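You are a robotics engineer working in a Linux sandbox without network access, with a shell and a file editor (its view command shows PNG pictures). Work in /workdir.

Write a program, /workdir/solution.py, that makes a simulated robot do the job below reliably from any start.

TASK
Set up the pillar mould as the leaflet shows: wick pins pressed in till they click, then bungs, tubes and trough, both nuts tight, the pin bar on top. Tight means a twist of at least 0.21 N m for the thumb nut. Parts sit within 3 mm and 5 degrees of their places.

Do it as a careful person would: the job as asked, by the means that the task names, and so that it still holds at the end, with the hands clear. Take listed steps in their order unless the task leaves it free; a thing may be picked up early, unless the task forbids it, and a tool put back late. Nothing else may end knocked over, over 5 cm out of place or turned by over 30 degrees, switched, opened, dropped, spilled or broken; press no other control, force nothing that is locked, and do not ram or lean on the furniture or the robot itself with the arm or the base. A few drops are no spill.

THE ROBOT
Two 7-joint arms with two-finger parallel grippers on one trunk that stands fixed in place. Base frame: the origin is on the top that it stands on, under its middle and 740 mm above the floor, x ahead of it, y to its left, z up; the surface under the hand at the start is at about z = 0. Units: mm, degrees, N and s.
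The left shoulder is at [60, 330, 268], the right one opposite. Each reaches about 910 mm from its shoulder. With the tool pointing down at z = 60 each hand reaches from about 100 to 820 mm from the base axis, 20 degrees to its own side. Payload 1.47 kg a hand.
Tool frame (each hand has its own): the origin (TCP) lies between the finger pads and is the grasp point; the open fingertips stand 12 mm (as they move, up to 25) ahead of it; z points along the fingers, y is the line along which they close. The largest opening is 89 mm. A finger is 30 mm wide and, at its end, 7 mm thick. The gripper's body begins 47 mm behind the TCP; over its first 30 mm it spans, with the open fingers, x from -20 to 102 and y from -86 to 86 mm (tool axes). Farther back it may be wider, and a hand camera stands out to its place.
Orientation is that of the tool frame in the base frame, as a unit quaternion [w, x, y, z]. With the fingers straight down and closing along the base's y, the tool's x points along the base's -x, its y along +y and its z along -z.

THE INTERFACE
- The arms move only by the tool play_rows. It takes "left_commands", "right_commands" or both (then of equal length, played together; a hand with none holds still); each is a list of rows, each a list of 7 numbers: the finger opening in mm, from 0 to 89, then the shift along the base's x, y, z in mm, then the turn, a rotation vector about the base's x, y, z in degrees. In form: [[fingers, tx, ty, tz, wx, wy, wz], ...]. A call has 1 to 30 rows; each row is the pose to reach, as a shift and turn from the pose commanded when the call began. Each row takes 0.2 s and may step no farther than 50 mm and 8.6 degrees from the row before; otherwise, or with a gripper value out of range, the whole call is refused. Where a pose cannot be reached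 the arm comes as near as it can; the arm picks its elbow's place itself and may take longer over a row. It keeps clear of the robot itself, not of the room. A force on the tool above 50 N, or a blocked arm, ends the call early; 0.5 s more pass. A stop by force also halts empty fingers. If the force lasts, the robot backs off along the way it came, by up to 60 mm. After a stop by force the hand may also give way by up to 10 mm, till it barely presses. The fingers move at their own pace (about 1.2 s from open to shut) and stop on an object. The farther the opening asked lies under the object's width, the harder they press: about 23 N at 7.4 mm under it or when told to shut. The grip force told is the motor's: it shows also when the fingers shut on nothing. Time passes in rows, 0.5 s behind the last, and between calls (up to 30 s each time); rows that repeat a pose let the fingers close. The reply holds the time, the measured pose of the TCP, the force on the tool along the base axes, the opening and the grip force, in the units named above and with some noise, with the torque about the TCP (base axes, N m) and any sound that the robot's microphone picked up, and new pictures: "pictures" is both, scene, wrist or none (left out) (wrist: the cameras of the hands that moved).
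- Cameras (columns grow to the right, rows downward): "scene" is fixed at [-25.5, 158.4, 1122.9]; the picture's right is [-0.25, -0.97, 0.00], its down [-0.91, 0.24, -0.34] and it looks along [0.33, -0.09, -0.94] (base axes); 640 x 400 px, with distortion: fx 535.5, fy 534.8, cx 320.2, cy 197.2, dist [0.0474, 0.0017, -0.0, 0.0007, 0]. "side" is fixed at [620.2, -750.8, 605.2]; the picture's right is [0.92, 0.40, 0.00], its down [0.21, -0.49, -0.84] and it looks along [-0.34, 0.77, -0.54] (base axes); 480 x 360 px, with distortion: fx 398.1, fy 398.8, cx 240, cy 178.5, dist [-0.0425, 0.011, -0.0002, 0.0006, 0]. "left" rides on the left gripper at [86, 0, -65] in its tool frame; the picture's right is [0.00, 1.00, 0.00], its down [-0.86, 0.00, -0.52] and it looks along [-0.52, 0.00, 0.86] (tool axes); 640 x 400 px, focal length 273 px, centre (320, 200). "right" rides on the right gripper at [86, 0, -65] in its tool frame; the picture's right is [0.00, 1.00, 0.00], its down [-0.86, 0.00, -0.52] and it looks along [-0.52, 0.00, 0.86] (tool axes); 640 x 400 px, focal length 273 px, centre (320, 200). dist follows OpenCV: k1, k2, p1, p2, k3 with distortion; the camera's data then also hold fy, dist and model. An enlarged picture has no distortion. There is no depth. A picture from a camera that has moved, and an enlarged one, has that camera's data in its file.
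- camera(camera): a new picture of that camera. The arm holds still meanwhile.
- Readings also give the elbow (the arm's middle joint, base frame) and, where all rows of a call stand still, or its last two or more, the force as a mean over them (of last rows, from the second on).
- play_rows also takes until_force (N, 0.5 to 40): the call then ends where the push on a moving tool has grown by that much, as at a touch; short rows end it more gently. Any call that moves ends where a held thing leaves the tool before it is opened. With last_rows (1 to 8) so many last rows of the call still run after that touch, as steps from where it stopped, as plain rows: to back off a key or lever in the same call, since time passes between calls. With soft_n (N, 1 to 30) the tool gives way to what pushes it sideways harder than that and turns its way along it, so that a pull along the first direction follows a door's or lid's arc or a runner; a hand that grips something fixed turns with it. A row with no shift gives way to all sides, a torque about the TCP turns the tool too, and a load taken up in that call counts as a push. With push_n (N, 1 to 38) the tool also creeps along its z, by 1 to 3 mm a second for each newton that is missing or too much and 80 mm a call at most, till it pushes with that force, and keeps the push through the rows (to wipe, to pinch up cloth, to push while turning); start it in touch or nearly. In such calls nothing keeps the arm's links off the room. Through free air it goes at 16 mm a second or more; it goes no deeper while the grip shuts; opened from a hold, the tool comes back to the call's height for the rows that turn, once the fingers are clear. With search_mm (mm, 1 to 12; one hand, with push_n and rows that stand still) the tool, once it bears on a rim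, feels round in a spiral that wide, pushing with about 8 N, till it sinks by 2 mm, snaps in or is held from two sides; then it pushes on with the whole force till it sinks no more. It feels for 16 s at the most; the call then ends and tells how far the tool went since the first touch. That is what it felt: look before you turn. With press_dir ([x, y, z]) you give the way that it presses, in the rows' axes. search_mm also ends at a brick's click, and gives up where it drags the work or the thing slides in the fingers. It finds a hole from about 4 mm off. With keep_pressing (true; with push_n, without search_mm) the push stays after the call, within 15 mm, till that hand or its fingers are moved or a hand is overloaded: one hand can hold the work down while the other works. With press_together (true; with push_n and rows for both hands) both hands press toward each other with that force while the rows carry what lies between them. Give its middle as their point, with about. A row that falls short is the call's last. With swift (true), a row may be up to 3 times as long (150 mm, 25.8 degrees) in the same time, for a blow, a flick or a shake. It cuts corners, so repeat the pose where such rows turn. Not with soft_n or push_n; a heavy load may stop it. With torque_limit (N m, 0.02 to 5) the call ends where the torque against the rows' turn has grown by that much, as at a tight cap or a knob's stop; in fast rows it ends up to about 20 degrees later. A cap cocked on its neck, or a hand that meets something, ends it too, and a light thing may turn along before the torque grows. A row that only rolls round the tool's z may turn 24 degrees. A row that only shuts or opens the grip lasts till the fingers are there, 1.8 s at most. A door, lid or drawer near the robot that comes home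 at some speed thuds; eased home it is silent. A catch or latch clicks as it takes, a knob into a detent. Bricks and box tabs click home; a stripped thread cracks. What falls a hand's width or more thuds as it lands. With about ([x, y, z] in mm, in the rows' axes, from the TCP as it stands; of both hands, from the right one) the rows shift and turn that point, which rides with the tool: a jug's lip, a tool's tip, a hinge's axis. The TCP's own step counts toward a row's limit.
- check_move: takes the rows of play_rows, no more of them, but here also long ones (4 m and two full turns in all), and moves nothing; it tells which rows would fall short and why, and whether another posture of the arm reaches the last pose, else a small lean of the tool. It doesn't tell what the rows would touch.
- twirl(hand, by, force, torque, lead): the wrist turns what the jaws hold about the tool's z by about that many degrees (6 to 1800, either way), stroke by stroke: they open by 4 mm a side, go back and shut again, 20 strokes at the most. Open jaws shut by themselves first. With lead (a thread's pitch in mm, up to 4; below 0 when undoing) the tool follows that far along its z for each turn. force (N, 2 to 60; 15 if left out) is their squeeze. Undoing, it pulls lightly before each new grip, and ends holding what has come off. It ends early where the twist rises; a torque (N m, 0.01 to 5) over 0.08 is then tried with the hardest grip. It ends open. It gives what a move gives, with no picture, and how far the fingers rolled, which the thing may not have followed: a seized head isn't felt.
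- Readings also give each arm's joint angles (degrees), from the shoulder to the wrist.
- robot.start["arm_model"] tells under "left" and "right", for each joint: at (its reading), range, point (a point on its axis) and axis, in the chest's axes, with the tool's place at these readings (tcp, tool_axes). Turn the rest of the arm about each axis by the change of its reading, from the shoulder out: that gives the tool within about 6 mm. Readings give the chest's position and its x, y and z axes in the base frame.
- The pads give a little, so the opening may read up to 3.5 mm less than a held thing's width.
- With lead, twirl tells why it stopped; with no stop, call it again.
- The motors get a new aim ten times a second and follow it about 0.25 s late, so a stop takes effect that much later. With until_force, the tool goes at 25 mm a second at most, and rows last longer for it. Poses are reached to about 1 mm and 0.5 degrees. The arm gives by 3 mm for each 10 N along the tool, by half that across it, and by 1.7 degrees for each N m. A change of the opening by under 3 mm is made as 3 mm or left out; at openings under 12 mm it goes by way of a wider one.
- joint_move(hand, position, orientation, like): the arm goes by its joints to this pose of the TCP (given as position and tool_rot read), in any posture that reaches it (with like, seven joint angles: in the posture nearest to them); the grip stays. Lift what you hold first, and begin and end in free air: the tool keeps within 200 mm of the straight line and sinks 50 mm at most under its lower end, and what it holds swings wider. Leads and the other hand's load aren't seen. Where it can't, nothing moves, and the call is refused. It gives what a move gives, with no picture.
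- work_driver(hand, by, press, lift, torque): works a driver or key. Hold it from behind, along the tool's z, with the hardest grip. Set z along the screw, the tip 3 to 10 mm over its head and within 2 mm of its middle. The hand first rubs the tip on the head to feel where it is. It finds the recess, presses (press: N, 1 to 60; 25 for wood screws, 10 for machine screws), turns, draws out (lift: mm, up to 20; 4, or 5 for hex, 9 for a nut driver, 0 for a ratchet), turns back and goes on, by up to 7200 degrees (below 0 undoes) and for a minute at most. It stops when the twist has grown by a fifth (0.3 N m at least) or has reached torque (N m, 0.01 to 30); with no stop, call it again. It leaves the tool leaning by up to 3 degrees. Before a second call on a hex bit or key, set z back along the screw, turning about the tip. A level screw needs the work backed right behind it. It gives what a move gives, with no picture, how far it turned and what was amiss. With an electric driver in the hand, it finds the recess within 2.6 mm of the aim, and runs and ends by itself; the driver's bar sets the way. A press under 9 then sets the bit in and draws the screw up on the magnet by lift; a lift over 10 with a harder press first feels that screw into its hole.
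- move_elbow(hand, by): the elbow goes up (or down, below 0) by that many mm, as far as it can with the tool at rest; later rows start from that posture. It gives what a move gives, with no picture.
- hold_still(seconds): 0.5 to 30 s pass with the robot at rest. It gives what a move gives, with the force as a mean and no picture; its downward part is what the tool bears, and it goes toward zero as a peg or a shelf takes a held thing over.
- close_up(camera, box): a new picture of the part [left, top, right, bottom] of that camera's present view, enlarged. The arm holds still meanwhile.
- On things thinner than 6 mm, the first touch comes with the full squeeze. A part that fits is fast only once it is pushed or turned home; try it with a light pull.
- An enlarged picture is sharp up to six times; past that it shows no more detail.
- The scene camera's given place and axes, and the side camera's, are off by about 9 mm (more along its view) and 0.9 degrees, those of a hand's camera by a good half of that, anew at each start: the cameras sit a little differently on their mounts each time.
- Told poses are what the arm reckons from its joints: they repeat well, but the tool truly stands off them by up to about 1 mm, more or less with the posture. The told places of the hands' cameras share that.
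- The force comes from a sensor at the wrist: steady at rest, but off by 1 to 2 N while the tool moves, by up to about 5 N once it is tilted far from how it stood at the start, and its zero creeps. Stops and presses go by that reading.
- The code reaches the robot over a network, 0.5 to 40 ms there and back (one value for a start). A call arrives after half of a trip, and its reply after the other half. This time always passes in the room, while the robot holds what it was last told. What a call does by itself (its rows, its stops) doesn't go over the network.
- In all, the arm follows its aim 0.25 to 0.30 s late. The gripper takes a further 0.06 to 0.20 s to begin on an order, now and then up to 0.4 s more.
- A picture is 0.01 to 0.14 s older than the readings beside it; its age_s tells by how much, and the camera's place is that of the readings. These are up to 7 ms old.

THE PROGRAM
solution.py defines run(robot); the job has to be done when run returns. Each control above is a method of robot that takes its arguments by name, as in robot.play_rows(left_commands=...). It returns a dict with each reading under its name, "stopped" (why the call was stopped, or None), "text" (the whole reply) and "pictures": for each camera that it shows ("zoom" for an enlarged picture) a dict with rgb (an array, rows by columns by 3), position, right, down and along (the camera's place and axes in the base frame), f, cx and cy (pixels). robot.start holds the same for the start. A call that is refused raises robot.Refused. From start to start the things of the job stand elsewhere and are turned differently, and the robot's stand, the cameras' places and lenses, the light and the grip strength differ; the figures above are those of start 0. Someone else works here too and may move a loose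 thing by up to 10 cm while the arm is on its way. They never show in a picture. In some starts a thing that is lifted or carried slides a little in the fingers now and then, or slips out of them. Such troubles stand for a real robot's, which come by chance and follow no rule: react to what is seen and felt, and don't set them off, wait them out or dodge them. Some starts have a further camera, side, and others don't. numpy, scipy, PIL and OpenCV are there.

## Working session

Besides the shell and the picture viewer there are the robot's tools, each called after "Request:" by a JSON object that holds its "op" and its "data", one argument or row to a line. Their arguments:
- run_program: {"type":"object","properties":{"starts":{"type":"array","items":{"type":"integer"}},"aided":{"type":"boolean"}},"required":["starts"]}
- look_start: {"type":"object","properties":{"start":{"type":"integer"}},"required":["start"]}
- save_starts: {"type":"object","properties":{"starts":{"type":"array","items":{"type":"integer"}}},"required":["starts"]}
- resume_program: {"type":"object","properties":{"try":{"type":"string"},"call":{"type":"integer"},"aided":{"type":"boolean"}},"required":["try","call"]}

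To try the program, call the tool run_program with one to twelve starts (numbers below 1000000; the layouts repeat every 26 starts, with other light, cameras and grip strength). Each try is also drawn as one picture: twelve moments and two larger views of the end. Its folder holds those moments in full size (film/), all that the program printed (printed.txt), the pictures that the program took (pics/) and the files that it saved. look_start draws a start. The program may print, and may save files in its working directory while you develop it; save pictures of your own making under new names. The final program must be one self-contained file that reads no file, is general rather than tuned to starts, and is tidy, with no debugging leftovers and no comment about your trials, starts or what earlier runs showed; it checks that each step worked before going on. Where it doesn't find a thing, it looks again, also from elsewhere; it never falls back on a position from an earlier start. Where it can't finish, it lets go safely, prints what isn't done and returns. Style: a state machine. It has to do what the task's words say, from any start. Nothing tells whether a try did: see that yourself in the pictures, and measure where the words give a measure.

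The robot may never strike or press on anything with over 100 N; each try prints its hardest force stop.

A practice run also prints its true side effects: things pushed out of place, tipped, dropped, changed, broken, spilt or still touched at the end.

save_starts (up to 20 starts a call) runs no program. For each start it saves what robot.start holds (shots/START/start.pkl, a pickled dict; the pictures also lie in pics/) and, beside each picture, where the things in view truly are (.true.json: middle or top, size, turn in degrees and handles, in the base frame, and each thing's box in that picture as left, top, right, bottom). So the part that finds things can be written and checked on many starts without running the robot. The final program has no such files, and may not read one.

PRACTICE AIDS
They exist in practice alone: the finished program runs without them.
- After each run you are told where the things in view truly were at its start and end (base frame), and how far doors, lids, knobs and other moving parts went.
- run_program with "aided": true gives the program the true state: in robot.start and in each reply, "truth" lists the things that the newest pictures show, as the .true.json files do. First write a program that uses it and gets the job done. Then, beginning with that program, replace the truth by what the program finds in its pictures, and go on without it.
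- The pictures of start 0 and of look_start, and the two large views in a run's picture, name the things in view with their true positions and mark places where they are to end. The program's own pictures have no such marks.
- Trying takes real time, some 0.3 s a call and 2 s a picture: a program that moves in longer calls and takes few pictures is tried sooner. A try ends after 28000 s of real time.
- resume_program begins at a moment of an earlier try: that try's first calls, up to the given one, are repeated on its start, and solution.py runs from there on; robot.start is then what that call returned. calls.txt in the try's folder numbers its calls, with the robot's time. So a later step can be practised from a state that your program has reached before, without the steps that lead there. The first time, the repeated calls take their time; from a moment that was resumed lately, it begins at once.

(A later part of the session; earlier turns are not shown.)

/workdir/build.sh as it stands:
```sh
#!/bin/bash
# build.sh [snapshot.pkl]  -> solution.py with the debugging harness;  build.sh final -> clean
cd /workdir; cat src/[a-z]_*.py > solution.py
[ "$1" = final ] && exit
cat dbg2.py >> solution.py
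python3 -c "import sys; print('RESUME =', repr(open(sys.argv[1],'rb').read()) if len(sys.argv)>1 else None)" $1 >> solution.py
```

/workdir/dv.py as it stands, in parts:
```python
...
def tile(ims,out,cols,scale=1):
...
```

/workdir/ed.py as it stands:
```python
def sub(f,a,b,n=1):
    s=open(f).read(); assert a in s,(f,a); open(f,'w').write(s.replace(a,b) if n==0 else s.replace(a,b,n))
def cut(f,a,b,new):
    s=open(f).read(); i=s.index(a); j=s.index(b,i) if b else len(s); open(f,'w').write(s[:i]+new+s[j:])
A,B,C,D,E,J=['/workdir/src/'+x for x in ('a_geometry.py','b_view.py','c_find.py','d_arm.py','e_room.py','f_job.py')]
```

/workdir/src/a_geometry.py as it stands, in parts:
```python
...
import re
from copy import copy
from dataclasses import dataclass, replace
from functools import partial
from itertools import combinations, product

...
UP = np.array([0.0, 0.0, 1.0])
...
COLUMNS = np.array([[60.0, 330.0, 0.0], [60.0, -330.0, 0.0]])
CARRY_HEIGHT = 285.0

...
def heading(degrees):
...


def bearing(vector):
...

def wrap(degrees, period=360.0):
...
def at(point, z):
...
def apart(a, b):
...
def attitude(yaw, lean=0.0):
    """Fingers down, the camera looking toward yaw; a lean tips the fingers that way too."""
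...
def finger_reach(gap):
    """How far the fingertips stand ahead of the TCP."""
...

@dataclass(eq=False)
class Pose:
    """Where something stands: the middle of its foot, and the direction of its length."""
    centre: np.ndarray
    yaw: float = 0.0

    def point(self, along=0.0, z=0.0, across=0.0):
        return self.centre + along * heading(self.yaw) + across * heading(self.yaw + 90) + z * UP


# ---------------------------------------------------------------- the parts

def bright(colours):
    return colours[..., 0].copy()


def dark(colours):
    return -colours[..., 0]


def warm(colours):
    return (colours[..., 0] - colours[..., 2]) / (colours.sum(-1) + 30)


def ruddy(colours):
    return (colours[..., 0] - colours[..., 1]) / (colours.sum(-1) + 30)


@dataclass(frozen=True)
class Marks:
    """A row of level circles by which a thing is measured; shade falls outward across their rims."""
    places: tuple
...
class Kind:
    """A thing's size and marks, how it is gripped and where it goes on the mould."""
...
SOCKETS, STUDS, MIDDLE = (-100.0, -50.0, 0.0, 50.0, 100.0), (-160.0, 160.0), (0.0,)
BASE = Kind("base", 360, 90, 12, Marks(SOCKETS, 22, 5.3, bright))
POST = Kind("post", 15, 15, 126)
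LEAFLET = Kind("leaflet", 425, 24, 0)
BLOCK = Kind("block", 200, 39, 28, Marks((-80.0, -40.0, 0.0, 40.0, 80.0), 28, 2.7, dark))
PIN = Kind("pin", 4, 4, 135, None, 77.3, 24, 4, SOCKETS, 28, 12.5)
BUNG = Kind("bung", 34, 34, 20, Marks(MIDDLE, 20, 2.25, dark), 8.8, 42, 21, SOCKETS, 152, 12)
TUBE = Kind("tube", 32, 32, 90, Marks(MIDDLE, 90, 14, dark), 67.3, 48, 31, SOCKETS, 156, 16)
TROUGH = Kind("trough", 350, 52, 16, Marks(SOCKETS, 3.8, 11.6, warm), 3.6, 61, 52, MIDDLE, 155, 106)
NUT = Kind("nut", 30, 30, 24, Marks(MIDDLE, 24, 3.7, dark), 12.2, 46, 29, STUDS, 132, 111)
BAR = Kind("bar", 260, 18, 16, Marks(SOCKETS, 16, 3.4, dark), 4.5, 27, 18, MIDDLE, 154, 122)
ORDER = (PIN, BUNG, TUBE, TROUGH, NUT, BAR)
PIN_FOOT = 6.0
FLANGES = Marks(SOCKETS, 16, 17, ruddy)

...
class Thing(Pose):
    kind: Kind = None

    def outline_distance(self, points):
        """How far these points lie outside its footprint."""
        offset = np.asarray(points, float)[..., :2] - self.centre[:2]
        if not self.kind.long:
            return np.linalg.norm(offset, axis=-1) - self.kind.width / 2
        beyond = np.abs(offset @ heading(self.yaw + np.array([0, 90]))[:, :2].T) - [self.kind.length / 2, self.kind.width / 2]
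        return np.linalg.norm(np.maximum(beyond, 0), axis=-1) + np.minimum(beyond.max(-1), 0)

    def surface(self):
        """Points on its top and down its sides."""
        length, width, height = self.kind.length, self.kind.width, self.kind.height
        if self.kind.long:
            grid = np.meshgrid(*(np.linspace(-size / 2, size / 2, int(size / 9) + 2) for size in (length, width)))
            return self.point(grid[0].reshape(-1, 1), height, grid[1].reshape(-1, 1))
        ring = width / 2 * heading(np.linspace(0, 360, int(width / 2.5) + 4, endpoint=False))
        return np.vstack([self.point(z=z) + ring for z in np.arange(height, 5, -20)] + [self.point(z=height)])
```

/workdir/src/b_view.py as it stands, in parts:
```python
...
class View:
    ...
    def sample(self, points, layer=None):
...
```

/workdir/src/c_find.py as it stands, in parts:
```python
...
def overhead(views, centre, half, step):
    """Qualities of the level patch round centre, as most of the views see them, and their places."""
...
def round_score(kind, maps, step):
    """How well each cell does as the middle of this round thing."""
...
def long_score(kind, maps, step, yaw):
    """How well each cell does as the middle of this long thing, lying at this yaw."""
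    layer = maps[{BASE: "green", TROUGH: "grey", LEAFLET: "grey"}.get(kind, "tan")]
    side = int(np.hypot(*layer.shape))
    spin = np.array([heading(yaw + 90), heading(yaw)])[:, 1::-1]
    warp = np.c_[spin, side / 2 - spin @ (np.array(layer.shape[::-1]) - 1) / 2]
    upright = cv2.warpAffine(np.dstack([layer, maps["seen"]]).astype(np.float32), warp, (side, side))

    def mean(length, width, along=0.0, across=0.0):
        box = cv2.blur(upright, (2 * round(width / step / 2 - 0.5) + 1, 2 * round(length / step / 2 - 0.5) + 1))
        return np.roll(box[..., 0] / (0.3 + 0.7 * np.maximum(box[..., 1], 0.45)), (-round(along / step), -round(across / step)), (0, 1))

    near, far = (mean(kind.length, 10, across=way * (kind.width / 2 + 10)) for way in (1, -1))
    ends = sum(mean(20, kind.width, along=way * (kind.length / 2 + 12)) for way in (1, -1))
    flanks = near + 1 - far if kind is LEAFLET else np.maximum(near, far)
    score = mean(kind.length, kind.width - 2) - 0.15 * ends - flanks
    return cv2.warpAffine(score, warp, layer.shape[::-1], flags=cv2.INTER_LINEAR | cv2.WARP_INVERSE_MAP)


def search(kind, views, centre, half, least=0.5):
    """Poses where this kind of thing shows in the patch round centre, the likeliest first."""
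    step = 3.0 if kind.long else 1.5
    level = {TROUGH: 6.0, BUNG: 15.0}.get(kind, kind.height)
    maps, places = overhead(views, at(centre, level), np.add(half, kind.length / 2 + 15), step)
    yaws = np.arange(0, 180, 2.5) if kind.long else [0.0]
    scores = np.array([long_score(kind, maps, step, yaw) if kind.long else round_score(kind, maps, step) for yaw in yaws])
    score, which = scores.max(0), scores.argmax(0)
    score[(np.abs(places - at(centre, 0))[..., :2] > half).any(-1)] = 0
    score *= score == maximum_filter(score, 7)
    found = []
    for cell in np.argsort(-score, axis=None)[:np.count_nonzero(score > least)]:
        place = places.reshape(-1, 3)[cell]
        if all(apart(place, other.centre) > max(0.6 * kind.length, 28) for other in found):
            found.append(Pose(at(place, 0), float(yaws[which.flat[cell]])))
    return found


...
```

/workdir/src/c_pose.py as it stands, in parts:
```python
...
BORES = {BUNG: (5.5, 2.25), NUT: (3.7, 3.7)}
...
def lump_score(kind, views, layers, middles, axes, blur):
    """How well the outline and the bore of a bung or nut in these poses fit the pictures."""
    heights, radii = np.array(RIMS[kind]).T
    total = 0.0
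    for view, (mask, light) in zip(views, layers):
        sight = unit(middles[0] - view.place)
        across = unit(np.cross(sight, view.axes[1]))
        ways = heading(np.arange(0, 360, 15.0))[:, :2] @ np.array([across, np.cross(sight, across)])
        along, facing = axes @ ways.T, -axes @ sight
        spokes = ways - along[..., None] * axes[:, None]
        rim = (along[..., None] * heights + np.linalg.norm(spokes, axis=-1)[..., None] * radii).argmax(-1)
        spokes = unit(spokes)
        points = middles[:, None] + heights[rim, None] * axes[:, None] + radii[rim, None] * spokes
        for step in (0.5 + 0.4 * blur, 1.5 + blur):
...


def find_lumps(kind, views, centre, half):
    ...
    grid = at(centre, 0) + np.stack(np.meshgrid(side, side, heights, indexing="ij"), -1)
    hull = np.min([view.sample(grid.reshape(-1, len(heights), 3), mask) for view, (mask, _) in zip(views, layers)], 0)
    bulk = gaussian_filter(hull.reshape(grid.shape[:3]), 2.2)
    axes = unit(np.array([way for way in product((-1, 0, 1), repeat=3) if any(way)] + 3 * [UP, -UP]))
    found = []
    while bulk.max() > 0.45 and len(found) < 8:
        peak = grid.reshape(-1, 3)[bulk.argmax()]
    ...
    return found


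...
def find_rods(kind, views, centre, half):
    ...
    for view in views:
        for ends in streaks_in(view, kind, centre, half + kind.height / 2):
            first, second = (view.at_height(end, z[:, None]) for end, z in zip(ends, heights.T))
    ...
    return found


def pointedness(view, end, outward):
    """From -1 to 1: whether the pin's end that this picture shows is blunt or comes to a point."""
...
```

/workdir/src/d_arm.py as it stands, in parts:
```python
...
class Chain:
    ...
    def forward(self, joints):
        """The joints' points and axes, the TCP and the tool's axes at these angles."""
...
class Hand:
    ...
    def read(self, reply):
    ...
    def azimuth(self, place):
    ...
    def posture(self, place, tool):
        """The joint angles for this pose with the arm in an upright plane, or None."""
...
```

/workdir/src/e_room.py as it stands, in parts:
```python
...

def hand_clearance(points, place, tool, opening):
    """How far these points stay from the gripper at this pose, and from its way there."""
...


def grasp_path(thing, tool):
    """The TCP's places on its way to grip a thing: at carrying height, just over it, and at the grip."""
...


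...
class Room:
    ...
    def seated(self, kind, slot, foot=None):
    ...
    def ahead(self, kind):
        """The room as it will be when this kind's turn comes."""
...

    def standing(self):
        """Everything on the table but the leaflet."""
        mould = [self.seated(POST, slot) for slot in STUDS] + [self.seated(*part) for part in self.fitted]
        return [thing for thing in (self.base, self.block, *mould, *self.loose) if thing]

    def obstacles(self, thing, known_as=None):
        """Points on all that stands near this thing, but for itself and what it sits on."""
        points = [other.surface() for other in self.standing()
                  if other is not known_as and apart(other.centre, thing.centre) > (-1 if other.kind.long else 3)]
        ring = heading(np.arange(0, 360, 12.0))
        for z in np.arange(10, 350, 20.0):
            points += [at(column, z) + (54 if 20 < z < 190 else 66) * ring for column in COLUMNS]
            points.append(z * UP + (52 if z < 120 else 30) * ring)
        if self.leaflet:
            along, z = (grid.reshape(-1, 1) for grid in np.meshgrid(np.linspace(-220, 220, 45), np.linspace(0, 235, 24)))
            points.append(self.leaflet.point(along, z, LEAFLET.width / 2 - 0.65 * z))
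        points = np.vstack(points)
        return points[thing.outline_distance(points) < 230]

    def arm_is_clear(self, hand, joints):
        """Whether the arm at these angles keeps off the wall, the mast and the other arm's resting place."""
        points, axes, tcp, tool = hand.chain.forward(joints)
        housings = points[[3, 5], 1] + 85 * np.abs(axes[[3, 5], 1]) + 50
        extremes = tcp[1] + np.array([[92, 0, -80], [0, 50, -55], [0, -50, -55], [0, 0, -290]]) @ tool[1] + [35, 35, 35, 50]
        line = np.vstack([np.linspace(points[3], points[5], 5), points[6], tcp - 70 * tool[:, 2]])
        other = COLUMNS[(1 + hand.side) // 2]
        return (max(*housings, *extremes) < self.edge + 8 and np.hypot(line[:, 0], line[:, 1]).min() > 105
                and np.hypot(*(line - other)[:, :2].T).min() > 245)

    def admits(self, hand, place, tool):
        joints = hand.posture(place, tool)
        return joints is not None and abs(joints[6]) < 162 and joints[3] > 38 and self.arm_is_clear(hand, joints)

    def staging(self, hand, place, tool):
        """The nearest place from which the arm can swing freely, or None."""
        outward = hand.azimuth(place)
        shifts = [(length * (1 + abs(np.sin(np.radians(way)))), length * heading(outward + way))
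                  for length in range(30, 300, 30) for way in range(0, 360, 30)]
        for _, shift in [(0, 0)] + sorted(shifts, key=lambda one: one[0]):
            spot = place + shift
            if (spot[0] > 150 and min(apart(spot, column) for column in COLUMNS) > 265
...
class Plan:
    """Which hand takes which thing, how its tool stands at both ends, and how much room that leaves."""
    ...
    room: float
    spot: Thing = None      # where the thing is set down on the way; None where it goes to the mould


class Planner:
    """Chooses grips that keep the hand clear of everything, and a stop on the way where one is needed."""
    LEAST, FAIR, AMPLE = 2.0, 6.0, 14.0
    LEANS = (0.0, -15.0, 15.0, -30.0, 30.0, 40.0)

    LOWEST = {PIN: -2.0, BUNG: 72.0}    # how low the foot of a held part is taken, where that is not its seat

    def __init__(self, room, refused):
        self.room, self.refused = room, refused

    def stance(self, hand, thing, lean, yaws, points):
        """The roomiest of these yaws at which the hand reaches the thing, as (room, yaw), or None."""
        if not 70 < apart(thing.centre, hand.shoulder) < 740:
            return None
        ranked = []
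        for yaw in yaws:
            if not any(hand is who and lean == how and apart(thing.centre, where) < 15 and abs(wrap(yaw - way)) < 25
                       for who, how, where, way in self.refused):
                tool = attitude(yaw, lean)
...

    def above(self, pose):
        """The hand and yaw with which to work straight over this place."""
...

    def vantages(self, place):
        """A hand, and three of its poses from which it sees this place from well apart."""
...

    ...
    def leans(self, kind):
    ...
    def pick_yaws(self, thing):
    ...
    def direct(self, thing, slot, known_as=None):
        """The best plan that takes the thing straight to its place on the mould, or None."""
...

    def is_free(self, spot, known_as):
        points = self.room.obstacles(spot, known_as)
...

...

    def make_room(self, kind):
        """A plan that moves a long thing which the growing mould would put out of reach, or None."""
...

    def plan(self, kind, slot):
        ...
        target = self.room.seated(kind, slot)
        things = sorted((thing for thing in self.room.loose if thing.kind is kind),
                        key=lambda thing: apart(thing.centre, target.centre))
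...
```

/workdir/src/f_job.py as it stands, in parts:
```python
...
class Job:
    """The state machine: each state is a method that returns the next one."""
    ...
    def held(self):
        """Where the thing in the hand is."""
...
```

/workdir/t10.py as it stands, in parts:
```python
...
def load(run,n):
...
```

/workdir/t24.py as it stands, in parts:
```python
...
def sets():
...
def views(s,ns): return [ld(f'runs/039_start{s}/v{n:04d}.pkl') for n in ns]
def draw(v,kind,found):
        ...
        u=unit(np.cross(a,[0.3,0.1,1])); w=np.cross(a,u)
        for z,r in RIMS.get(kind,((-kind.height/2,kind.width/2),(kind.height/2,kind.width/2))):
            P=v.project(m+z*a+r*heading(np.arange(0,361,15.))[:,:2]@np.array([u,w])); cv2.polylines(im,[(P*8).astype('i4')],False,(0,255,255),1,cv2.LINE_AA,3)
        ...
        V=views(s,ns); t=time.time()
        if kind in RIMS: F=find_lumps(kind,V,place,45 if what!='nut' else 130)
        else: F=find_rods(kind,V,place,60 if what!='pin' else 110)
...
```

```bash
cd /workdir && cp -r src src_v2 && python3 - <<'F'
from ed import *
P='/workdir/src/c_pose.py'
# ---- geometry
sub(A,'CARRY_HEIGHT = 285.0','CARRY_HEIGHT, BACK_WALL = 285.0, 725.0')
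sub(A,'''POST = Kind("post", 15, 15, 126)''','''POST, SOCKET = Kind("post", 15, 15, 126), Kind("socket", 11, 11, 22)''')
sub(A,'''PIN_FOOT = 6.0
''','''LYING_TUBE = Kind("lying tube", 90, 22, 24)
PIN_FOOT = 6.0
RIMS = {PIN: ((0, 2), (135, 2)), BUNG: ((0, 17), (4, 17), (20, 10.5)), TUBE: ((0, 16), (90, 16)),
        NUT: ((0, 8.2), (12, 14.8), (24, 14.8))}    # the height and radius of the circles that span each round part
''')
sub(A,'''    kind: Kind = None

''','''    kind: Kind = None

    def middle(self):
        return self.point(z=self.kind.height / 2)

''')
s=open(A).read().rstrip('\n')+'''


@dataclass(eq=False)
class Fallen(Thing):
    """A round part that does not stand upright; its axis runs from its foot to its top."""
    axis: np.ndarray = None

    def point(self, along=0.0, z=0.0, across=0.0):
        return self.centre + z * self.axis

    def tilt(self):
        return float(np.degrees(np.arccos(np.clip(self.axis[2], -1, 1))))

    def end_for_end(self):
        return Fallen(self.point(z=self.kind.height), self.yaw + 180, self.kind, -self.axis)

    def outline_distance(self, points):
        offset, run = (np.asarray(points, float) - self.centre)[..., :2], self.kind.height * self.axis[:2]
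        share = np.clip(offset @ run / (run @ run + 1e-6), 0, 1)
        return np.linalg.norm(offset - share[..., None] * run, axis=-1) - self.kind.width / 2

    def surface(self):
        side = heading(self.yaw + 90)
        ring = heading(np.arange(0, 360, 30.0))[:, :2] @ np.array([side, np.cross(self.axis, side)])
        heights, radii = np.array(RIMS[self.kind]).T
        return np.vstack([self.point(z=z) + np.interp(z, heights, radii) * ring
                          for z in np.linspace(0, self.kind.height, int(self.kind.height / 6) + 2)])


'''
open(A,'w').write(s)
# ---- finding
sub(C,'''{BASE: "green", TROUGH: "grey", LEAFLET: "grey"}.get(kind, "tan")''','''{BASE: "green", BLOCK: "tan", BAR: "tan"}.get(kind, "grey")''')
sub(C,'''"""Poses where this kind of thing shows in the patch round centre, the likeliest first."""''','''"""Poses where this kind of thing stands in the level patch round centre, the likeliest first."""''')
sub(C,'at(centre, level), np.add','centre + level * UP, np.add')
sub(C,'found.append(Pose(at(place, 0),','found.append(Pose(at(place, centre[2]),')
cut(P,'RIMS =','FLANKS','')
sub(P,'''    heights, radii = np.array(RIMS[kind]).T
    total = 0.0''','''    heights, radii = (np.array(RIMS[kind]) - [kind.height / 2, 0]).T
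    total = 0.0''')
sub(P,'''    hull = np.min([view.sample(grid.reshape(-1, len(heights), 3), mask) for view, (mask, _) in zip(views, layers)], 0)
    bulk = gaussian_filter(hull.reshape(grid.shape[:3]), 2.2)''','''    hull = np.sort([view.sample(grid.reshape(-1, len(heights), 3), mask) for view, (mask, _) in zip(views, layers)], 0)
    bulk = gaussian_filter((0.4 * hull[0] + 0.6 * hull[1]).reshape(grid.shape[:3]), 2.2)''')
sub(P,'while bulk.max() > 0.45 and len(found) < 8:','while bulk.max() > 0.4 and len(found) < 12:')
sub(P,'def pointedness(','''def find_standing_tubes(views, centre, half):
    """Tubes that stand round centre, on the table or on something, as (middle, axis, score)."""
    layers = [overhead(views, at(centre, z + TUBE.height), half + 25, 1.0) for z in np.arange(0, 40, 2.0)]
    score = np.array([round_score(TUBE, maps, 1.0) for maps, _ in layers])
    peaks = (score == maximum_filter(score, (41, 25, 25))) & (score > 0.5)
    tops = np.array([places for _, places in layers])[peaks]
    return [(top - TUBE.height / 2 * UP, UP, value) for top, value in zip(tops, score[peaks])]


def locate(kind, views, centre, half):
    """The things of this kind that views from several sides show round centre, the likeliest first."""
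    if len(views) < 2:
        return []
    if kind.long:
        return [Thing(pose.centre, pose.yaw, kind) for pose in search(kind, views, at(centre, 0), half, 0.4)]
    found = (find_lumps if kind in BORES else find_rods)(kind, views, centre, half)
    found += find_standing_tubes(views, centre, half) if kind is TUBE else []
    things = []
    for middle, axis, score in sorted(found, key=lambda one: -one[2]):
        if score > (0.68 if kind in BORES else 0.55):
            foot = middle - kind.height / 2 * axis
            things.append(Thing(at(middle, foot[2]), 0.0, kind) if axis[2] > 0.97 else Fallen(foot, bearing(axis), kind, axis))
    return things


def pointedness(''')
# ---- room
cut(E,'    def standing(self):','    def admits(','''    def standing(self):
        """Everything on the table but the leaflet."""
        mould = [self.seated(kind, slot) for kind, slots in ((POST, STUDS), (SOCKET, SOCKETS)) for slot in slots]
        return [thing for thing in (self.base, self.block, *mould, *(self.seated(*part) for part in self.fitted), *self.loose) if thing]

    def missing(self, kind):
        """How many things of this kind are neither on the mould nor known to lie anywhere."""
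        return len(kind.slots) - sum(thing.kind is kind for thing in self.standing())

    def knows(self, kind, middle):
        return any(other.kind is kind and apart(other.middle(), middle) < 15 for other in self.standing())

    def obstacles(self, thing, known_as=None, within=230):
        """Points on all that stands near this thing, but for itself and what it is threaded on."""
        points = [other.surface() for other in self.standing() if other is not known_as and (
            other.kind.long or isinstance(thing, Fallen) or apart(other.centre, thing.centre) > max(thing.kind.width / 2 - 2, 3))]
        ring = heading(np.arange(0, 360, 12.0))
        for z in np.arange(10, 350, 20.0):
            points += [at(column, z) + (54 if 20 < z < 190 else 66) * ring for column in COLUMNS]
            points.append(z * UP + (52 if z < 120 else 30) * ring)
        if self.leaflet:
            along, z = (grid.reshape(-1, 1) for grid in np.meshgrid(np.linspace(-220, 220, 45), np.linspace(0, 235, 24)))
            points.append(self.leaflet.point(along, z, LEAFLET.width / 2 - 0.65 * z))
        points = np.vstack(points)
        return points[thing.outline_distance(points) < within]

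    def arm_is_clear(self, hand, joints):
        """Whether the arm at these angles keeps off the walls, the mast and the other arm's resting place."""
        points, axes, tcp, tool = hand.chain.forward(joints)
        housings = points[[3, 5]] + 85 * np.abs(axes[[3, 5]]) + 50
        extremes = tcp + np.array([[92, 0, -80], [0, 50, -55], [0, -50, -55], [0, 0, -290]]) @ tool.T + [[35], [35], [35], [50]]
        line = np.vstack([np.linspace(points[3], points[5], 5), points[6], tcp - 70 * tool[:, 2]])
        other = COLUMNS[(1 + hand.side) // 2]
        return ((np.vstack([housings, extremes])[:, :2] < [BACK_WALL, self.edge + 12]).all()
                and np.hypot(line[:, 0], line[:, 1]).min() > 105 and np.hypot(*(line - other)[:, :2].T).min() > 245)

    def wrist_is_clear(self, hand, place, tool, obstacles):
        """Whether the wrist and forearm of a leaning hand keep off the table and these points."""
        points, axes, _, _ = hand.chain.forward(hand.posture(place, tool))
        balls = np.vstack([np.linspace(points[5], points[3], 6), points[5] + np.outer([-50, 50], axes[5]), place - 250 * tool[:, 2]])
        return min(balls[:, 2].min(), np.linalg.norm(obstacles[:, None] - balls, axis=-1).min(initial=99)) > 66

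''')
cut(E,'def hand_clearance','def grasp_path','''def hand_boxes(opening):
    """The gripper as boxes in the tool frame that run back from it: least and most x, most y, and most z."""
    inner, reach = opening / 2, finger_reach(opening)
    corner, behind = (np.interp(opening, [0, 28, 62, 89], values) for values in ([56, 65, 78, 87], [40, 44, 56, 68]))
    return np.array([
        [-16, 16, inner + 8, reach], [-16, 16, inner + 13, reach - 9], [-16, 16, inner + 18, reach - 38],  # fingers
        [-8, 8, (inner + 18 + corner) / 2, (reach - behind) / 2 - 12], [-8, 8, corner, 8 - behind],        # their links
        [-22, 22, 50, -47], [-38, 38, 52, -90], [-56, 0, 17, -80], [-48, 48, 48, -150],                    # the body
        [75, 108, 22, -63], [0, 108, 15, -98]]).T                                                          # the camera


def hand_clearance(points, place, tool, opening):
    """How far these points stay from the gripper at this pose, and from its way there."""
    low_x, high_x, half_y, front = hand_boxes(opening)
    x, y, z = ((points - place) @ tool).T[..., None]
    beyond = np.stack([np.maximum(low_x - x, x - high_x), np.abs(y) - half_y, z - front])
    return float((np.linalg.norm(np.maximum(beyond, 0), axis=0) + np.minimum(beyond.max(0), 0)).min(initial=99))


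def hand_depths(tool, opening):
    """How far the fingertips, and the rest of the gripper, reach under the TCP."""
    low_x, high_x, _, front = hand_boxes(opening)
    depths = -front * tool[2, 2] - np.minimum(low_x * tool[2, 0], high_x * tool[2, 0])
    return depths[0], depths[3:].max()


''')
sub(E,'''    spot: Thing = None      # where the thing is set down on the way; None where it goes to the mould
''','''    spot: Thing = None      # where the thing is set down on the way; None where it goes to the mould

    @property
    def end_lean(self):
        return self.lean


@dataclass
class Rescue(Plan):
    """A plan for a fallen thing, which the hand grips low down and tips toward upright."""
    grip: np.ndarray = None
    opening: float = 0.0
    tipping: float = 0.0
    drop: np.ndarray = None     # the TCP's place when the thing or a finger meets the table

    @property
    def end_lean(self):
        return self.lean + self.tipping
''')
cut(E,'    def above(self','    def vantages','')
cut(E,'    def is_free(','    def make_room','''    def spots(self, thing, margin=20):
        """Free places on the table for this thing to stand, the nearest first."""
        base = self.room.base
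        spots = [Thing(base.point(along, 0, across), base.yaw, thing.kind)
                 for along in range(-450, 451, 25) for across in range(-240, 241, 15)]
        fallen = [other for other in self.room.loose if isinstance(other, Fallen) and other is not thing]
        for spot in sorted(spots, key=lambda spot: apart(spot.centre, thing.middle())):
            if (130 < spot.centre[0] < 540 and min(apart(spot.centre, column) for column in COLUMNS) > 250
                    and spot.surface()[:, 1].max() < self.room.edge - 60 - margin
                    and all(spot.outline_distance(other.surface()).min() > 80 for other in fallen)
                    and spot.outline_distance(self.room.obstacles(spot, thing)).min(initial=99) > margin):
                yield spot

    def landings(self, hand, thing, lean):
        """Free places where this hand can stand the thing, each with the tool's yaw there."""
        for spot in self.spots(thing):
            drop = self.stance(hand, spot, lean, self.pick_yaws(spot), self.room.obstacles(spot, thing))
            if drop and drop[0] >= self.FAIR:
                yield spot, drop[1]

    def relay(self, thing, slot, least):
        """A plan that sets the thing down where it can be taken to the mould when its turn comes, or None."""
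        here = self.room.obstacles(thing, thing)
        later = Planner(self.room.ahead(thing.kind), self.refused) if thing.kind.long else self
        for lean in self.leans(thing.kind):
            for hand in sorted(self.room.hands, key=lambda hand: apart(thing.centre, hand.shoulder)):
                pick = self.stance(hand, thing, lean, self.pick_yaws(thing), here)
                for spot, yaw in self.landings(hand, thing, lean) if pick and pick[0] >= least else ():
                    onward = later.direct(spot, slot, thing)
                    if onward and onward.room >= self.FAIR + 4:
                        return Plan(hand, thing, lean, pick[1], yaw, pick[0], spot)
        return None

''')
sub(E,'''        things = sorted((thing for thing in self.room.loose if thing.kind is kind),''','''        things = sorted((thing for thing in self.room.loose if thing.kind is kind and not isinstance(thing, Fallen)),''')
sub(E,'''                if not any(hand is who and lean == how and apart(thing.centre, where) < 15 and abs(wrap(yaw - way)) < 25
                       for who, how, where, way in self.refused):'''[4:],'''            if not self.was_refused(hand, thing, lean, yaw):''')
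sub(E,'''    def stance(self''','''    def was_refused(self, hand, thing, lean, yaw):
        return any(hand is who and lean == how and apart(thing.middle(), where) < 15 and abs(wrap(yaw - way)) < 25
                   for who, how, where, way in self.refused)

    def stance(self''')
open('/workdir/src/e_upright.py','w').write('''

class Rescuer(Planner):
    """Plans for things that have fallen: stand them up, or first lay them where there is room for that."""
    STATIONS = {PIN: (105, 118, 90, 67, 40), BUNG: (3,), TUBE: (62, 45, 75, 25), NUT: (18,)}    # where along it a part is gripped
    SINKS = {PIN: (2.0,), BUNG: (13, 8, 3, -1.5), TUBE: (13, 8, 3, -2), NUT: (12, 8, 2, -2)}    # how far the fingertips go under that
    TIPPINGS = {PIN: (0,), BUNG: (12, 28), TUBE: (0,), NUT: (0, 10)}                            # how far from upright it may be left

    def turns(self, thing):
        """Ways to hold and tip the thing, as (cost, yaw, lean, tipping)."""
        tilt, kind = thing.tilt(), thing.kind
        across = [(thing.yaw, 1), (thing.yaw + 180, -1)]
        every = [(yaw, way) for yaw in range(0, 360, 20) for way in (1, -1)]
        amounts = [(0, 85), (4, 70)] if tilt > 135 else [(short / 4, max(tilt - short, 0)) for short in self.TIPPINGS[kind]]
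        for lean in (35, 25, 15, 0, -15, -30, -45, -55):
            for (yaw, way), (cost, amount) in product(every if tilt > 160 else across, amounts):
                end = lean + way * amount
                if kind is PIN and abs(lean) <= 30 and -80 < end < 70:
                    yield cost + abs(lean - 20 * -way) / 4, yaw, lean, way * amount
                elif kind is not PIN and -66 < end < 60:
                    yield cost + max(abs(lean + 8), abs(end + 8)) / 5 - 9, yaw, lean, way * amount
            for yaw, way in every[::2] if kind in BORES else across:
                yield 25 + abs(lean) / 4 + 0.1 * abs(wrap(yaw - thing.yaw, 180)) * (tilt < 160), yaw, lean, 0.0

    def grips(self, thing):
        """Plans without a hand or an end for every grip that clears the things round it, the best first."""
        kind, points, ranked = thing.kind, self.room.obstacles(thing, thing, 180), []
        for view in (thing, thing.end_for_end()) if kind is TUBE else (thing,):
            for cost, yaw, lean, tipping in self.turns(view):
                tool = attitude(yaw, lean)
                for station, sink, play in product(self.STATIONS[kind], self.SINKS[kind], (14, 8)):
                    point, opening = view.point(z=station), kind.width + play
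                    sink = min(sink, point[2] - 1.5 * (kind is not PIN))
                    inset = sink / (abs(tool[2, 0]) - tool[2, 2])
                    grip = point - tool @ [np.sign(lean) * (15 - inset), 0, finger_reach(kind.width) - inset]
                    firm = kind is PIN or sink > 6 or not (lean or tipping)
                    balanced = station >= (85 if kind is PIN else 0.45 * kind.height * (kind is TUBE)) or not tipping
                    if firm and balanced and grip[2] - hand_depths(tool, opening)[1] > 8:
                        room = min(hand_clearance(points[points[:, 2] > point[2] - sink - 0.5], grip, tool, opening), 10)
                        worth = cost - room + (14 - play) / 2 + (self.SINKS[kind][0] - sink) / 2
                        worth += abs(station - (self.STATIONS[kind][0] if tipping else kind.height / 2)) / 8
                        if room >= 1:
                            ranked.append((worth, Rescue(None, view, lean, yaw, 0.0, room, None, grip, opening, tipping)))
        return [plan for _, plan in sorted(ranked, key=lambda one: one[0])]

    def allows(self, hand, place, tool, points):
        """Whether the hand can come straight down to this pose."""
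        high = at(place, CARRY_HEIGHT)
        return (all(self.room.admits(hand, spot, tool) for spot in (place, high))
                and self.room.wrist_is_clear(hand, place, tool, points) and self.room.staging(hand, high, tool) is not None)

    def moved(self, plan, tool):
        """The held thing with the TCP at the origin and the tool turned to this attitude."""
        spin = tool @ attitude(plan.yaw, plan.lean).T
        return Fallen(spin @ (plan.thing.centre - plan.grip), bearing(spin @ plan.thing.axis), plan.thing.kind, spin @ plan.thing.axis)

    def into_socket(self, plan, slot):
        target = self.room.seated(PIN, slot)
        points = self.room.obstacles(target, None, 400)
        for way in (90, -90, 60, -60, 120, -120, 35, -35, 145, -145):
            tool = attitude(target.yaw + way, plan.end_lean)
            place = target.centre - self.moved(plan, tool).centre
            if (place[2] - hand_depths(tool, PIN.opening)[1] > 10 and hand_clearance(points, place, tool, PIN.opening) > self.FAIR
                    and self.allows(plan.hand, place, tool, points)):
                return replace(plan, end_yaw=target.yaw + way)
        return None

    def onto_table(self, plan, known_as):
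        hand, kind = plan.hand, plan.thing.kind
        within_reach = (spot for spot in self.spots(known_as, 75 if kind is PIN else 50) if 200 < apart(spot.centre, hand.shoulder) < 560)
        for spot in islice(within_reach, 0, 60, 3):
            points, outward = self.room.obstacles(spot, known_as, 400), hand.azimuth(spot.centre)
            aligned = outward + 180 if plan.tipping else outward + plan.yaw - plan.thing.yaw
            for yaw in aligned + np.array([0, 35, -35, 70, -70]):
                tool = attitude(yaw, plan.end_lean)
                held, (tips, body) = self.moved(plan, tool), hand_depths(tool, plan.opening)
                drop = at(spot.centre - held.middle(), max(tips, -held.surface()[:, 2].min()))
                if (drop[2] - body > 6 and hand_clearance(points, drop, tool, plan.opening) > self.FAIR
                        and self.allows(hand, drop, tool, points)):
                    return replace(plan, end_yaw=yaw, spot=spot, drop=drop)
        return None

    def rescue(self, thing, slot):
        """The best plan for this fallen thing, or None."""
        points, failed = self.room.obstacles(thing, thing, 400), Counter()
        hands = sorted(self.room.hands, key=lambda hand: abs(apart(thing.middle(), hand.shoulder) - 380))
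        for grip, hand in product(self.grips(thing), hands):
            attempt = hand, round(grip.yaw), grip.lean, grip.tipping
            if failed[attempt] < 2 and apart(grip.grip, hand.shoulder) < 760 and not self.was_refused(hand, thing, grip.lean, grip.yaw):
                failed[attempt] += 1
                plan = replace(grip, hand=hand)
                if self.allows(hand, plan.grip, attitude(plan.yaw, plan.lean), points):
                    plan = self.into_socket(plan, slot) if thing.kind is PIN and plan.tipping else self.onto_table(plan, thing)
                    if plan:
                        return plan
        return None
''')
sub(A,'from copy import copy','from collections import Counter\nfrom copy import copy')
sub(A,'combinations, product','combinations, islice, product')
F
python3 - <<'F'
import sys; sys.path.insert(0,'/workdir')
from ed import *
sub('/workdir/t24.py',"for z,r in RIMS.get(kind,((-kind.height/2,kind.width/2),(kind.height/2,kind.width/2))):","for z,r in np.array(RIMS[kind])-[kind.height/2,0]:")
sub('/workdir/t24.py',"if kind in RIMS:","if kind in BORES:")
F
cd /workdir; ./build.sh; cat > t28.py <<'F'
# locate all fallen things in the 039 runs, then plan their rescue
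from t24 import *
import os
class FR:
    def __init__(s,st): s.start=st
def room_of(s):
    d=pickle.load(open(f'runs/039_start{s}/drop.pkl','rb')); st=pickle.load(open(f'shots/{s%26}/start.pkl','rb')); J=Job(FR(st)); R=J.room; sn=d[3]
    KK={k.name:k for k in (BASE,BLOCK,LEAFLET)+ORDER}; T=lambda t: Thing(t[0],t[1],KK.get(t[2],LEAFLET))
    R.base,R.block,R.leaflet,R.edge=T(sn['base']),T(sn['block']),T(sn['leaflet']),sn['edge']; R.loose=[T(t) for t in sn['loose']]
    return J,sn
if __name__=='__main__':
    if not os.path.exists('fallen.pkl'):
        out={}
        for s,kind,what,place,ns in sets():
            if isinstance(what,str) and what!='nutc': continue
            th=[t for t in locate(kind,views(s,ns),place,45) if apart(t.middle(),place)<12]
            print(s,kind.name,[(t.middle().round(1),isinstance(t,Fallen) and round(t.tilt())) for t in th[:1]],flush=True)
            out.setdefault(s,[]).extend((kind.name,t.centre,t.yaw,getattr(t,'axis',None)) for t in th[:1])
        pickle.dump(out,open('fallen.pkl','wb'))
    KK={k.name:k for k in ORDER}
    for s,L in pickle.load(open('fallen.pkl','rb')).items():
        J,sn=room_of(s); R=J.room
        F=[Thing(c,y,KK[k]) if a is None else Fallen(c,y,KK[k],a) for k,c,y,a in L]; R.loose+=F; P=Rescuer(R,[])
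        for th in F:
            if not isinstance(th,Fallen): continue
            t=time.time(); p=P.rescue(th,0.0)
            print(s,th.kind.name,th.middle().round(),'tilt %.0f yaw %.0f:'%(th.tilt(),th.yaw),p and '%s lean %.0f->%.0f yaw %.0f->%.0f room %.1f open %d low %.1f spot %s'%(p.hand.name,p.lean,p.end_lean,p.yaw,p.end_yaw,p.room,p.opening,p.grip[2]-hand_depths(attitude(p.yaw,p.lean),p.opening)[0],p.spot and p.spot.centre[:2].round()),'%.1fs'%(time.time()-t),flush=True)
F
timeout 560 python3 t28.py
```

```text
53 tube [(array([ 406. , -310.6,   18.6]), 90)]
53 bung [(array([ 463.3, -289.7,   14.3]), 106)]
53 tube [(array([ 282.8, -369.5,   17.5]), 90)]
53 bung [(array([365.7, 147.1,  13.3]), 110)]
53 pin []
53 nut [(array([ 411.8, -201.8,   12.2]), False)]
53 nut [(array([ 368.4, -155.7,   24.2]), False)]
54 tube [(array([ 493.5, -161.3,   16.3]), 90)]
54 tube [(array([191.9, 123.2,  16.2]), 90)]
54 bung [(array([370.7, 559.9,  15. ]), 105)]
54 pin [(array([293.8, 360. ,   2.7]), 90)]
54 pin [(array([350.3, 207.6,  13.7]), 90)]
54 pin [(array([341.6, 309.3,  12.4]), 89)]
54 nut [(array([ 404.8, -126.4,   12.4]), 180)]
54 nut [(array([ 38.8, -51.4,  13.9]), 93)]
59 tube [(array([ 267.4, -449.2,   15.8]), 90)]
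59 bung [(array([339.2, 531.5,  12.2]), 80)]
59 tube [(array([ 399.2, -118.1,   20.4]), 94)]
59 bung [(array([396.8, 149.9,   9.2]), 179)]
59 tube [(array([ 400.3, -359.8,   16.1]), 91)]
59 pin [(array([302.2, 115.6,   2.3]), 90)]
59 pin [(array([278.5, -29. ,   2.1]), 90)]
59 pin [(array([309.7,   9.9,  12.2]), 90)]
59 nut [(array([338.6, -93. ,  23.9]), 69)]
59 nut [(array([ 414.2, -168.5,   13.2]), 179)]
64 tube [(array([277. , -87.5,  32.3]), 93)]
64 tube [(array([ 362.2, -179.8,   29.7]), 89)]
64 pin []
64 pin [(array([350.1, 179.6,  13.2]), 99)]
64 pin [(array([313. , 242.7,   2.2]), 91)]
64 nut [(array([ 289.2, -296.9,   13.2]), False)]
64 nut [(array([ 424.2, -297.1,   13.3]), False)]
66 tube [(array([ 301.8, -161.5,   16.6]), 89)]
66 bung [(array([517.7, 732.7,  11.9]), 156)]
66 bung [(array([390.4, 105.7,  13.9]), 111)]
66 tube [(array([ 457.3, -310.2,   16.6]), 91)]
66 pin [(array([298.2, 463.1,   2. ]), 90)]
66 pin []
66 pin [(array([314.6, 104.5,  17.8]), 85)]
66 nut [(array([ 319.4, -194.6,   11.3]), False)]
66 nut [(array([ 445.4, -271. ,   11.4]), 180)]
53 tube [ 406. -311.   19.] tilt 90 yaw 34: right lean 0->0 yaw 214->57 room 4.6 open 46 low 7.1 spot [ 467. -422.] 0.3s
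53 bung [ 463. -290.   14.] tilt 106 yaw 27: None 0.2s
53 tube [ 283. -369.   17.] tilt 90 yaw 80: right lean 35->-55 yaw 440->228 room 10.0 open 46 low 5.2 spot [ 302. -427.] 0.2s
53 bung [366. 147.  13.] tilt 110 yaw 169: right lean 25->-57 yaw 349->242 room 1.2 open 48 low 8.8 spot [ 511. -396.] 1.6s
54 tube [ 493. -161.   16.] tilt 90 yaw 101: right lean 35->-55 yaw 281->235 room 10.0 open 46 low 4.1 spot [ 517. -164.] 0.1s
54 tube [192. 123.  16.] tilt 90 yaw 102: right lean 0->0 yaw 102->102 room 10.0 open 46 low 19.7 spot [248. 123.] 0.4s
54 bung [371. 560.  15.] tilt 105 yaw 6: left lean 35->-58 yaw 186->287 room 6.0 open 48 low 9.6 spot [390. 581.] 0.2s
54 pin [294. 360.   3.] tilt 90 yaw 92: None 0.1s
54 pin [350. 208.  14.] tilt 90 yaw 101: None 0.1s
54 pin [342. 309.  12.] tilt 89 yaw 105: None 0.1s
54 nut [ 405. -126.   12.] tilt 180 yaw 56: right lean 0->0 yaw 0->-68 room 10.0 open 44 low 2.9 spot [ 384. -196.] 0.1s
54 nut [ 39. -51.  14.] tilt 93 yaw 116: None 0.1s
59 tube [ 267. -449.   16.] tilt 90 yaw 32: right lean -45->45 yaw 212->143 room 10.0 open 46 low 3.2 spot [ 262. -483.] 0.2s
59 bung [339. 532.  12.] tilt 80 yaw -132: None 0.4s
59 tube [ 399. -118.   20.] tilt 94 yaw 80: right lean 35->-51 yaw 440->209 room 2.8 open 46 low 14.2 spot [ 531. -382.] 1.1s
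59 bung [397. 150.   9.] tilt 179 yaw 79: left lean -55->30 yaw 100->164 room 9.0 open 48 low 8.4 spot [455. 217.] 0.5s
59 tube [ 400. -360.   16.] tilt 91 yaw 115: right lean 35->-54 yaw 475->242 room 10.0 open 46 low 4.0 spot [ 441. -383.] 0.3s
59 pin [302. 116.   2.] tilt 90 yaw 70: left lean 25->-65 yaw 250->55 room 8.6 open 18 low -0.6 spot None 0.1s
59 pin [278. -29.   2.] tilt 90 yaw 89: None 0.1s
59 pin [310.  10.  12.] tilt 90 yaw 94: None 0.1s
59 nut [339. -93.  24.] tilt 69 yaw 150: right lean -45->24 yaw 150->174 room 2.3 open 44 low 18.3 spot [ 531. -382.] 0.8s
59 nut [ 414. -169.   13.] tilt 179 yaw 113: None 0.1s
64 tube [277. -88.  32.] tilt 93 yaw 35: right lean 35->-52 yaw 395->148 room 10.0 open 46 low 20.9 spot [ 427. -309.] 1.0s
64 tube [ 362. -180.   30.] tilt 89 yaw 125: right lean -55->36 yaw 305->148 room 10.0 open 46 low 21.4 spot [ 427. -309.] 0.6s
64 pin [350. 180.  13.] tilt 99 yaw 100: left lean 25->-74 yaw 280->55 room 5.9 open 18 low 7.0 spot None 0.1s
64 pin [313. 243.   2.] tilt 91 yaw 78: left lean 25->-66 yaw 258->150 room 7.6 open 18 low -0.9 spot None 0.1s
66 tube [ 302. -161.   17.] tilt 89 yaw -13: right lean 35->-56 yaw 347->280 room 10.0 open 46 low 3.6 spot [ 319. -181.] 0.3s
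66 bung [518. 733.  12.] tilt 156 yaw 17: None 0.8s
66 bung [390. 106.  14.] tilt 111 yaw -29: right lean 0->0 yaw 340->427 room 10.0 open 48 low 15.0 spot [ 309. -381.] 1.8s
66 tube [ 457. -310.   17.] tilt 91 yaw 162: right lean 35->-54 yaw 522->209 room 8.5 open 46 low 4.4 spot [ 489. -376.] 0.2s
66 pin [298. 463.   2.] tilt 90 yaw 67: left lean 15->15 yaw 247->226 room 1.3 open 18 low -0.8 spot [240. 517.] 0.2s
66 pin [315. 105.  18.] tilt 85 yaw 83: left lean -15->70 yaw 83->57 room 1.1 open 18 low 18.4 spot None 0.1s
66 nut [ 445. -271.   11.] tilt 180 yaw 100: None 0.1s
```

```bash
cd /workdir && sed -i 's|streaks_in(view, kind, centre, half + kind.height / 2)|streaks_in(view, kind, centre, half + 0.8 * kind.height)|' src/c_pose.py && cat > t29.py <<'F'
from t28 import *
KK={k.name:k for k in ORDER}; ims=[]
def plot(R,th,plan=None,half=170,sc=1.1):
    c=th.middle(); im=np.full((int(2*half*sc),int(2*half*sc),3),255,'u1'); px=lambda p:(int((half-(p[1]-c[1]))*sc),int((half-(p[0]-c[0]))*sc))
    P=R.obstacles(th,th,300)
    for p in P[np.argsort(P[:,2])]:
        col=(150,200,150) if p[2]<13 else (200,200,0) if p[2]<20 else (255,120,0) if p[2]<40 else (0,0,0)
        cv2.circle(im,px(p),2,col,-1)
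    for p in th.surface(): cv2.circle(im,px(p),1,(255,0,0),-1)
    cv2.circle(im,px(th.point(z=th.kind.height)),4,(0,0,255),-1)
    cv2.rectangle(im,(0,0),im.shape[1::-1],(0,0,0),1); return im
for s,L in pickle.load(open('fallen.pkl','rb')).items():
    J,sn=room_of(s); R=J.room
    F=[Thing(c,y,KK[k]) if a is None else Fallen(c,y,KK[k],a) for k,c,y,a in L]; R.loose+=F; P=Rescuer(R,[])
    for th in F:
        if isinstance(th,Fallen):
            p=P.rescue(th,0.0)
            if not p or not p.tipping:
                im=plot(R,th); cv2.putText(im,f'{s} {th.kind.name} {len(P.grips(th))} {"lay" if p else "NONE"}',(4,16),0,0.6,(255,0,255),2); ims.append(im)
tile(ims,'m.png',4,1)
F
timeout 300 python3 t29.py
```

```text
(no output)
```

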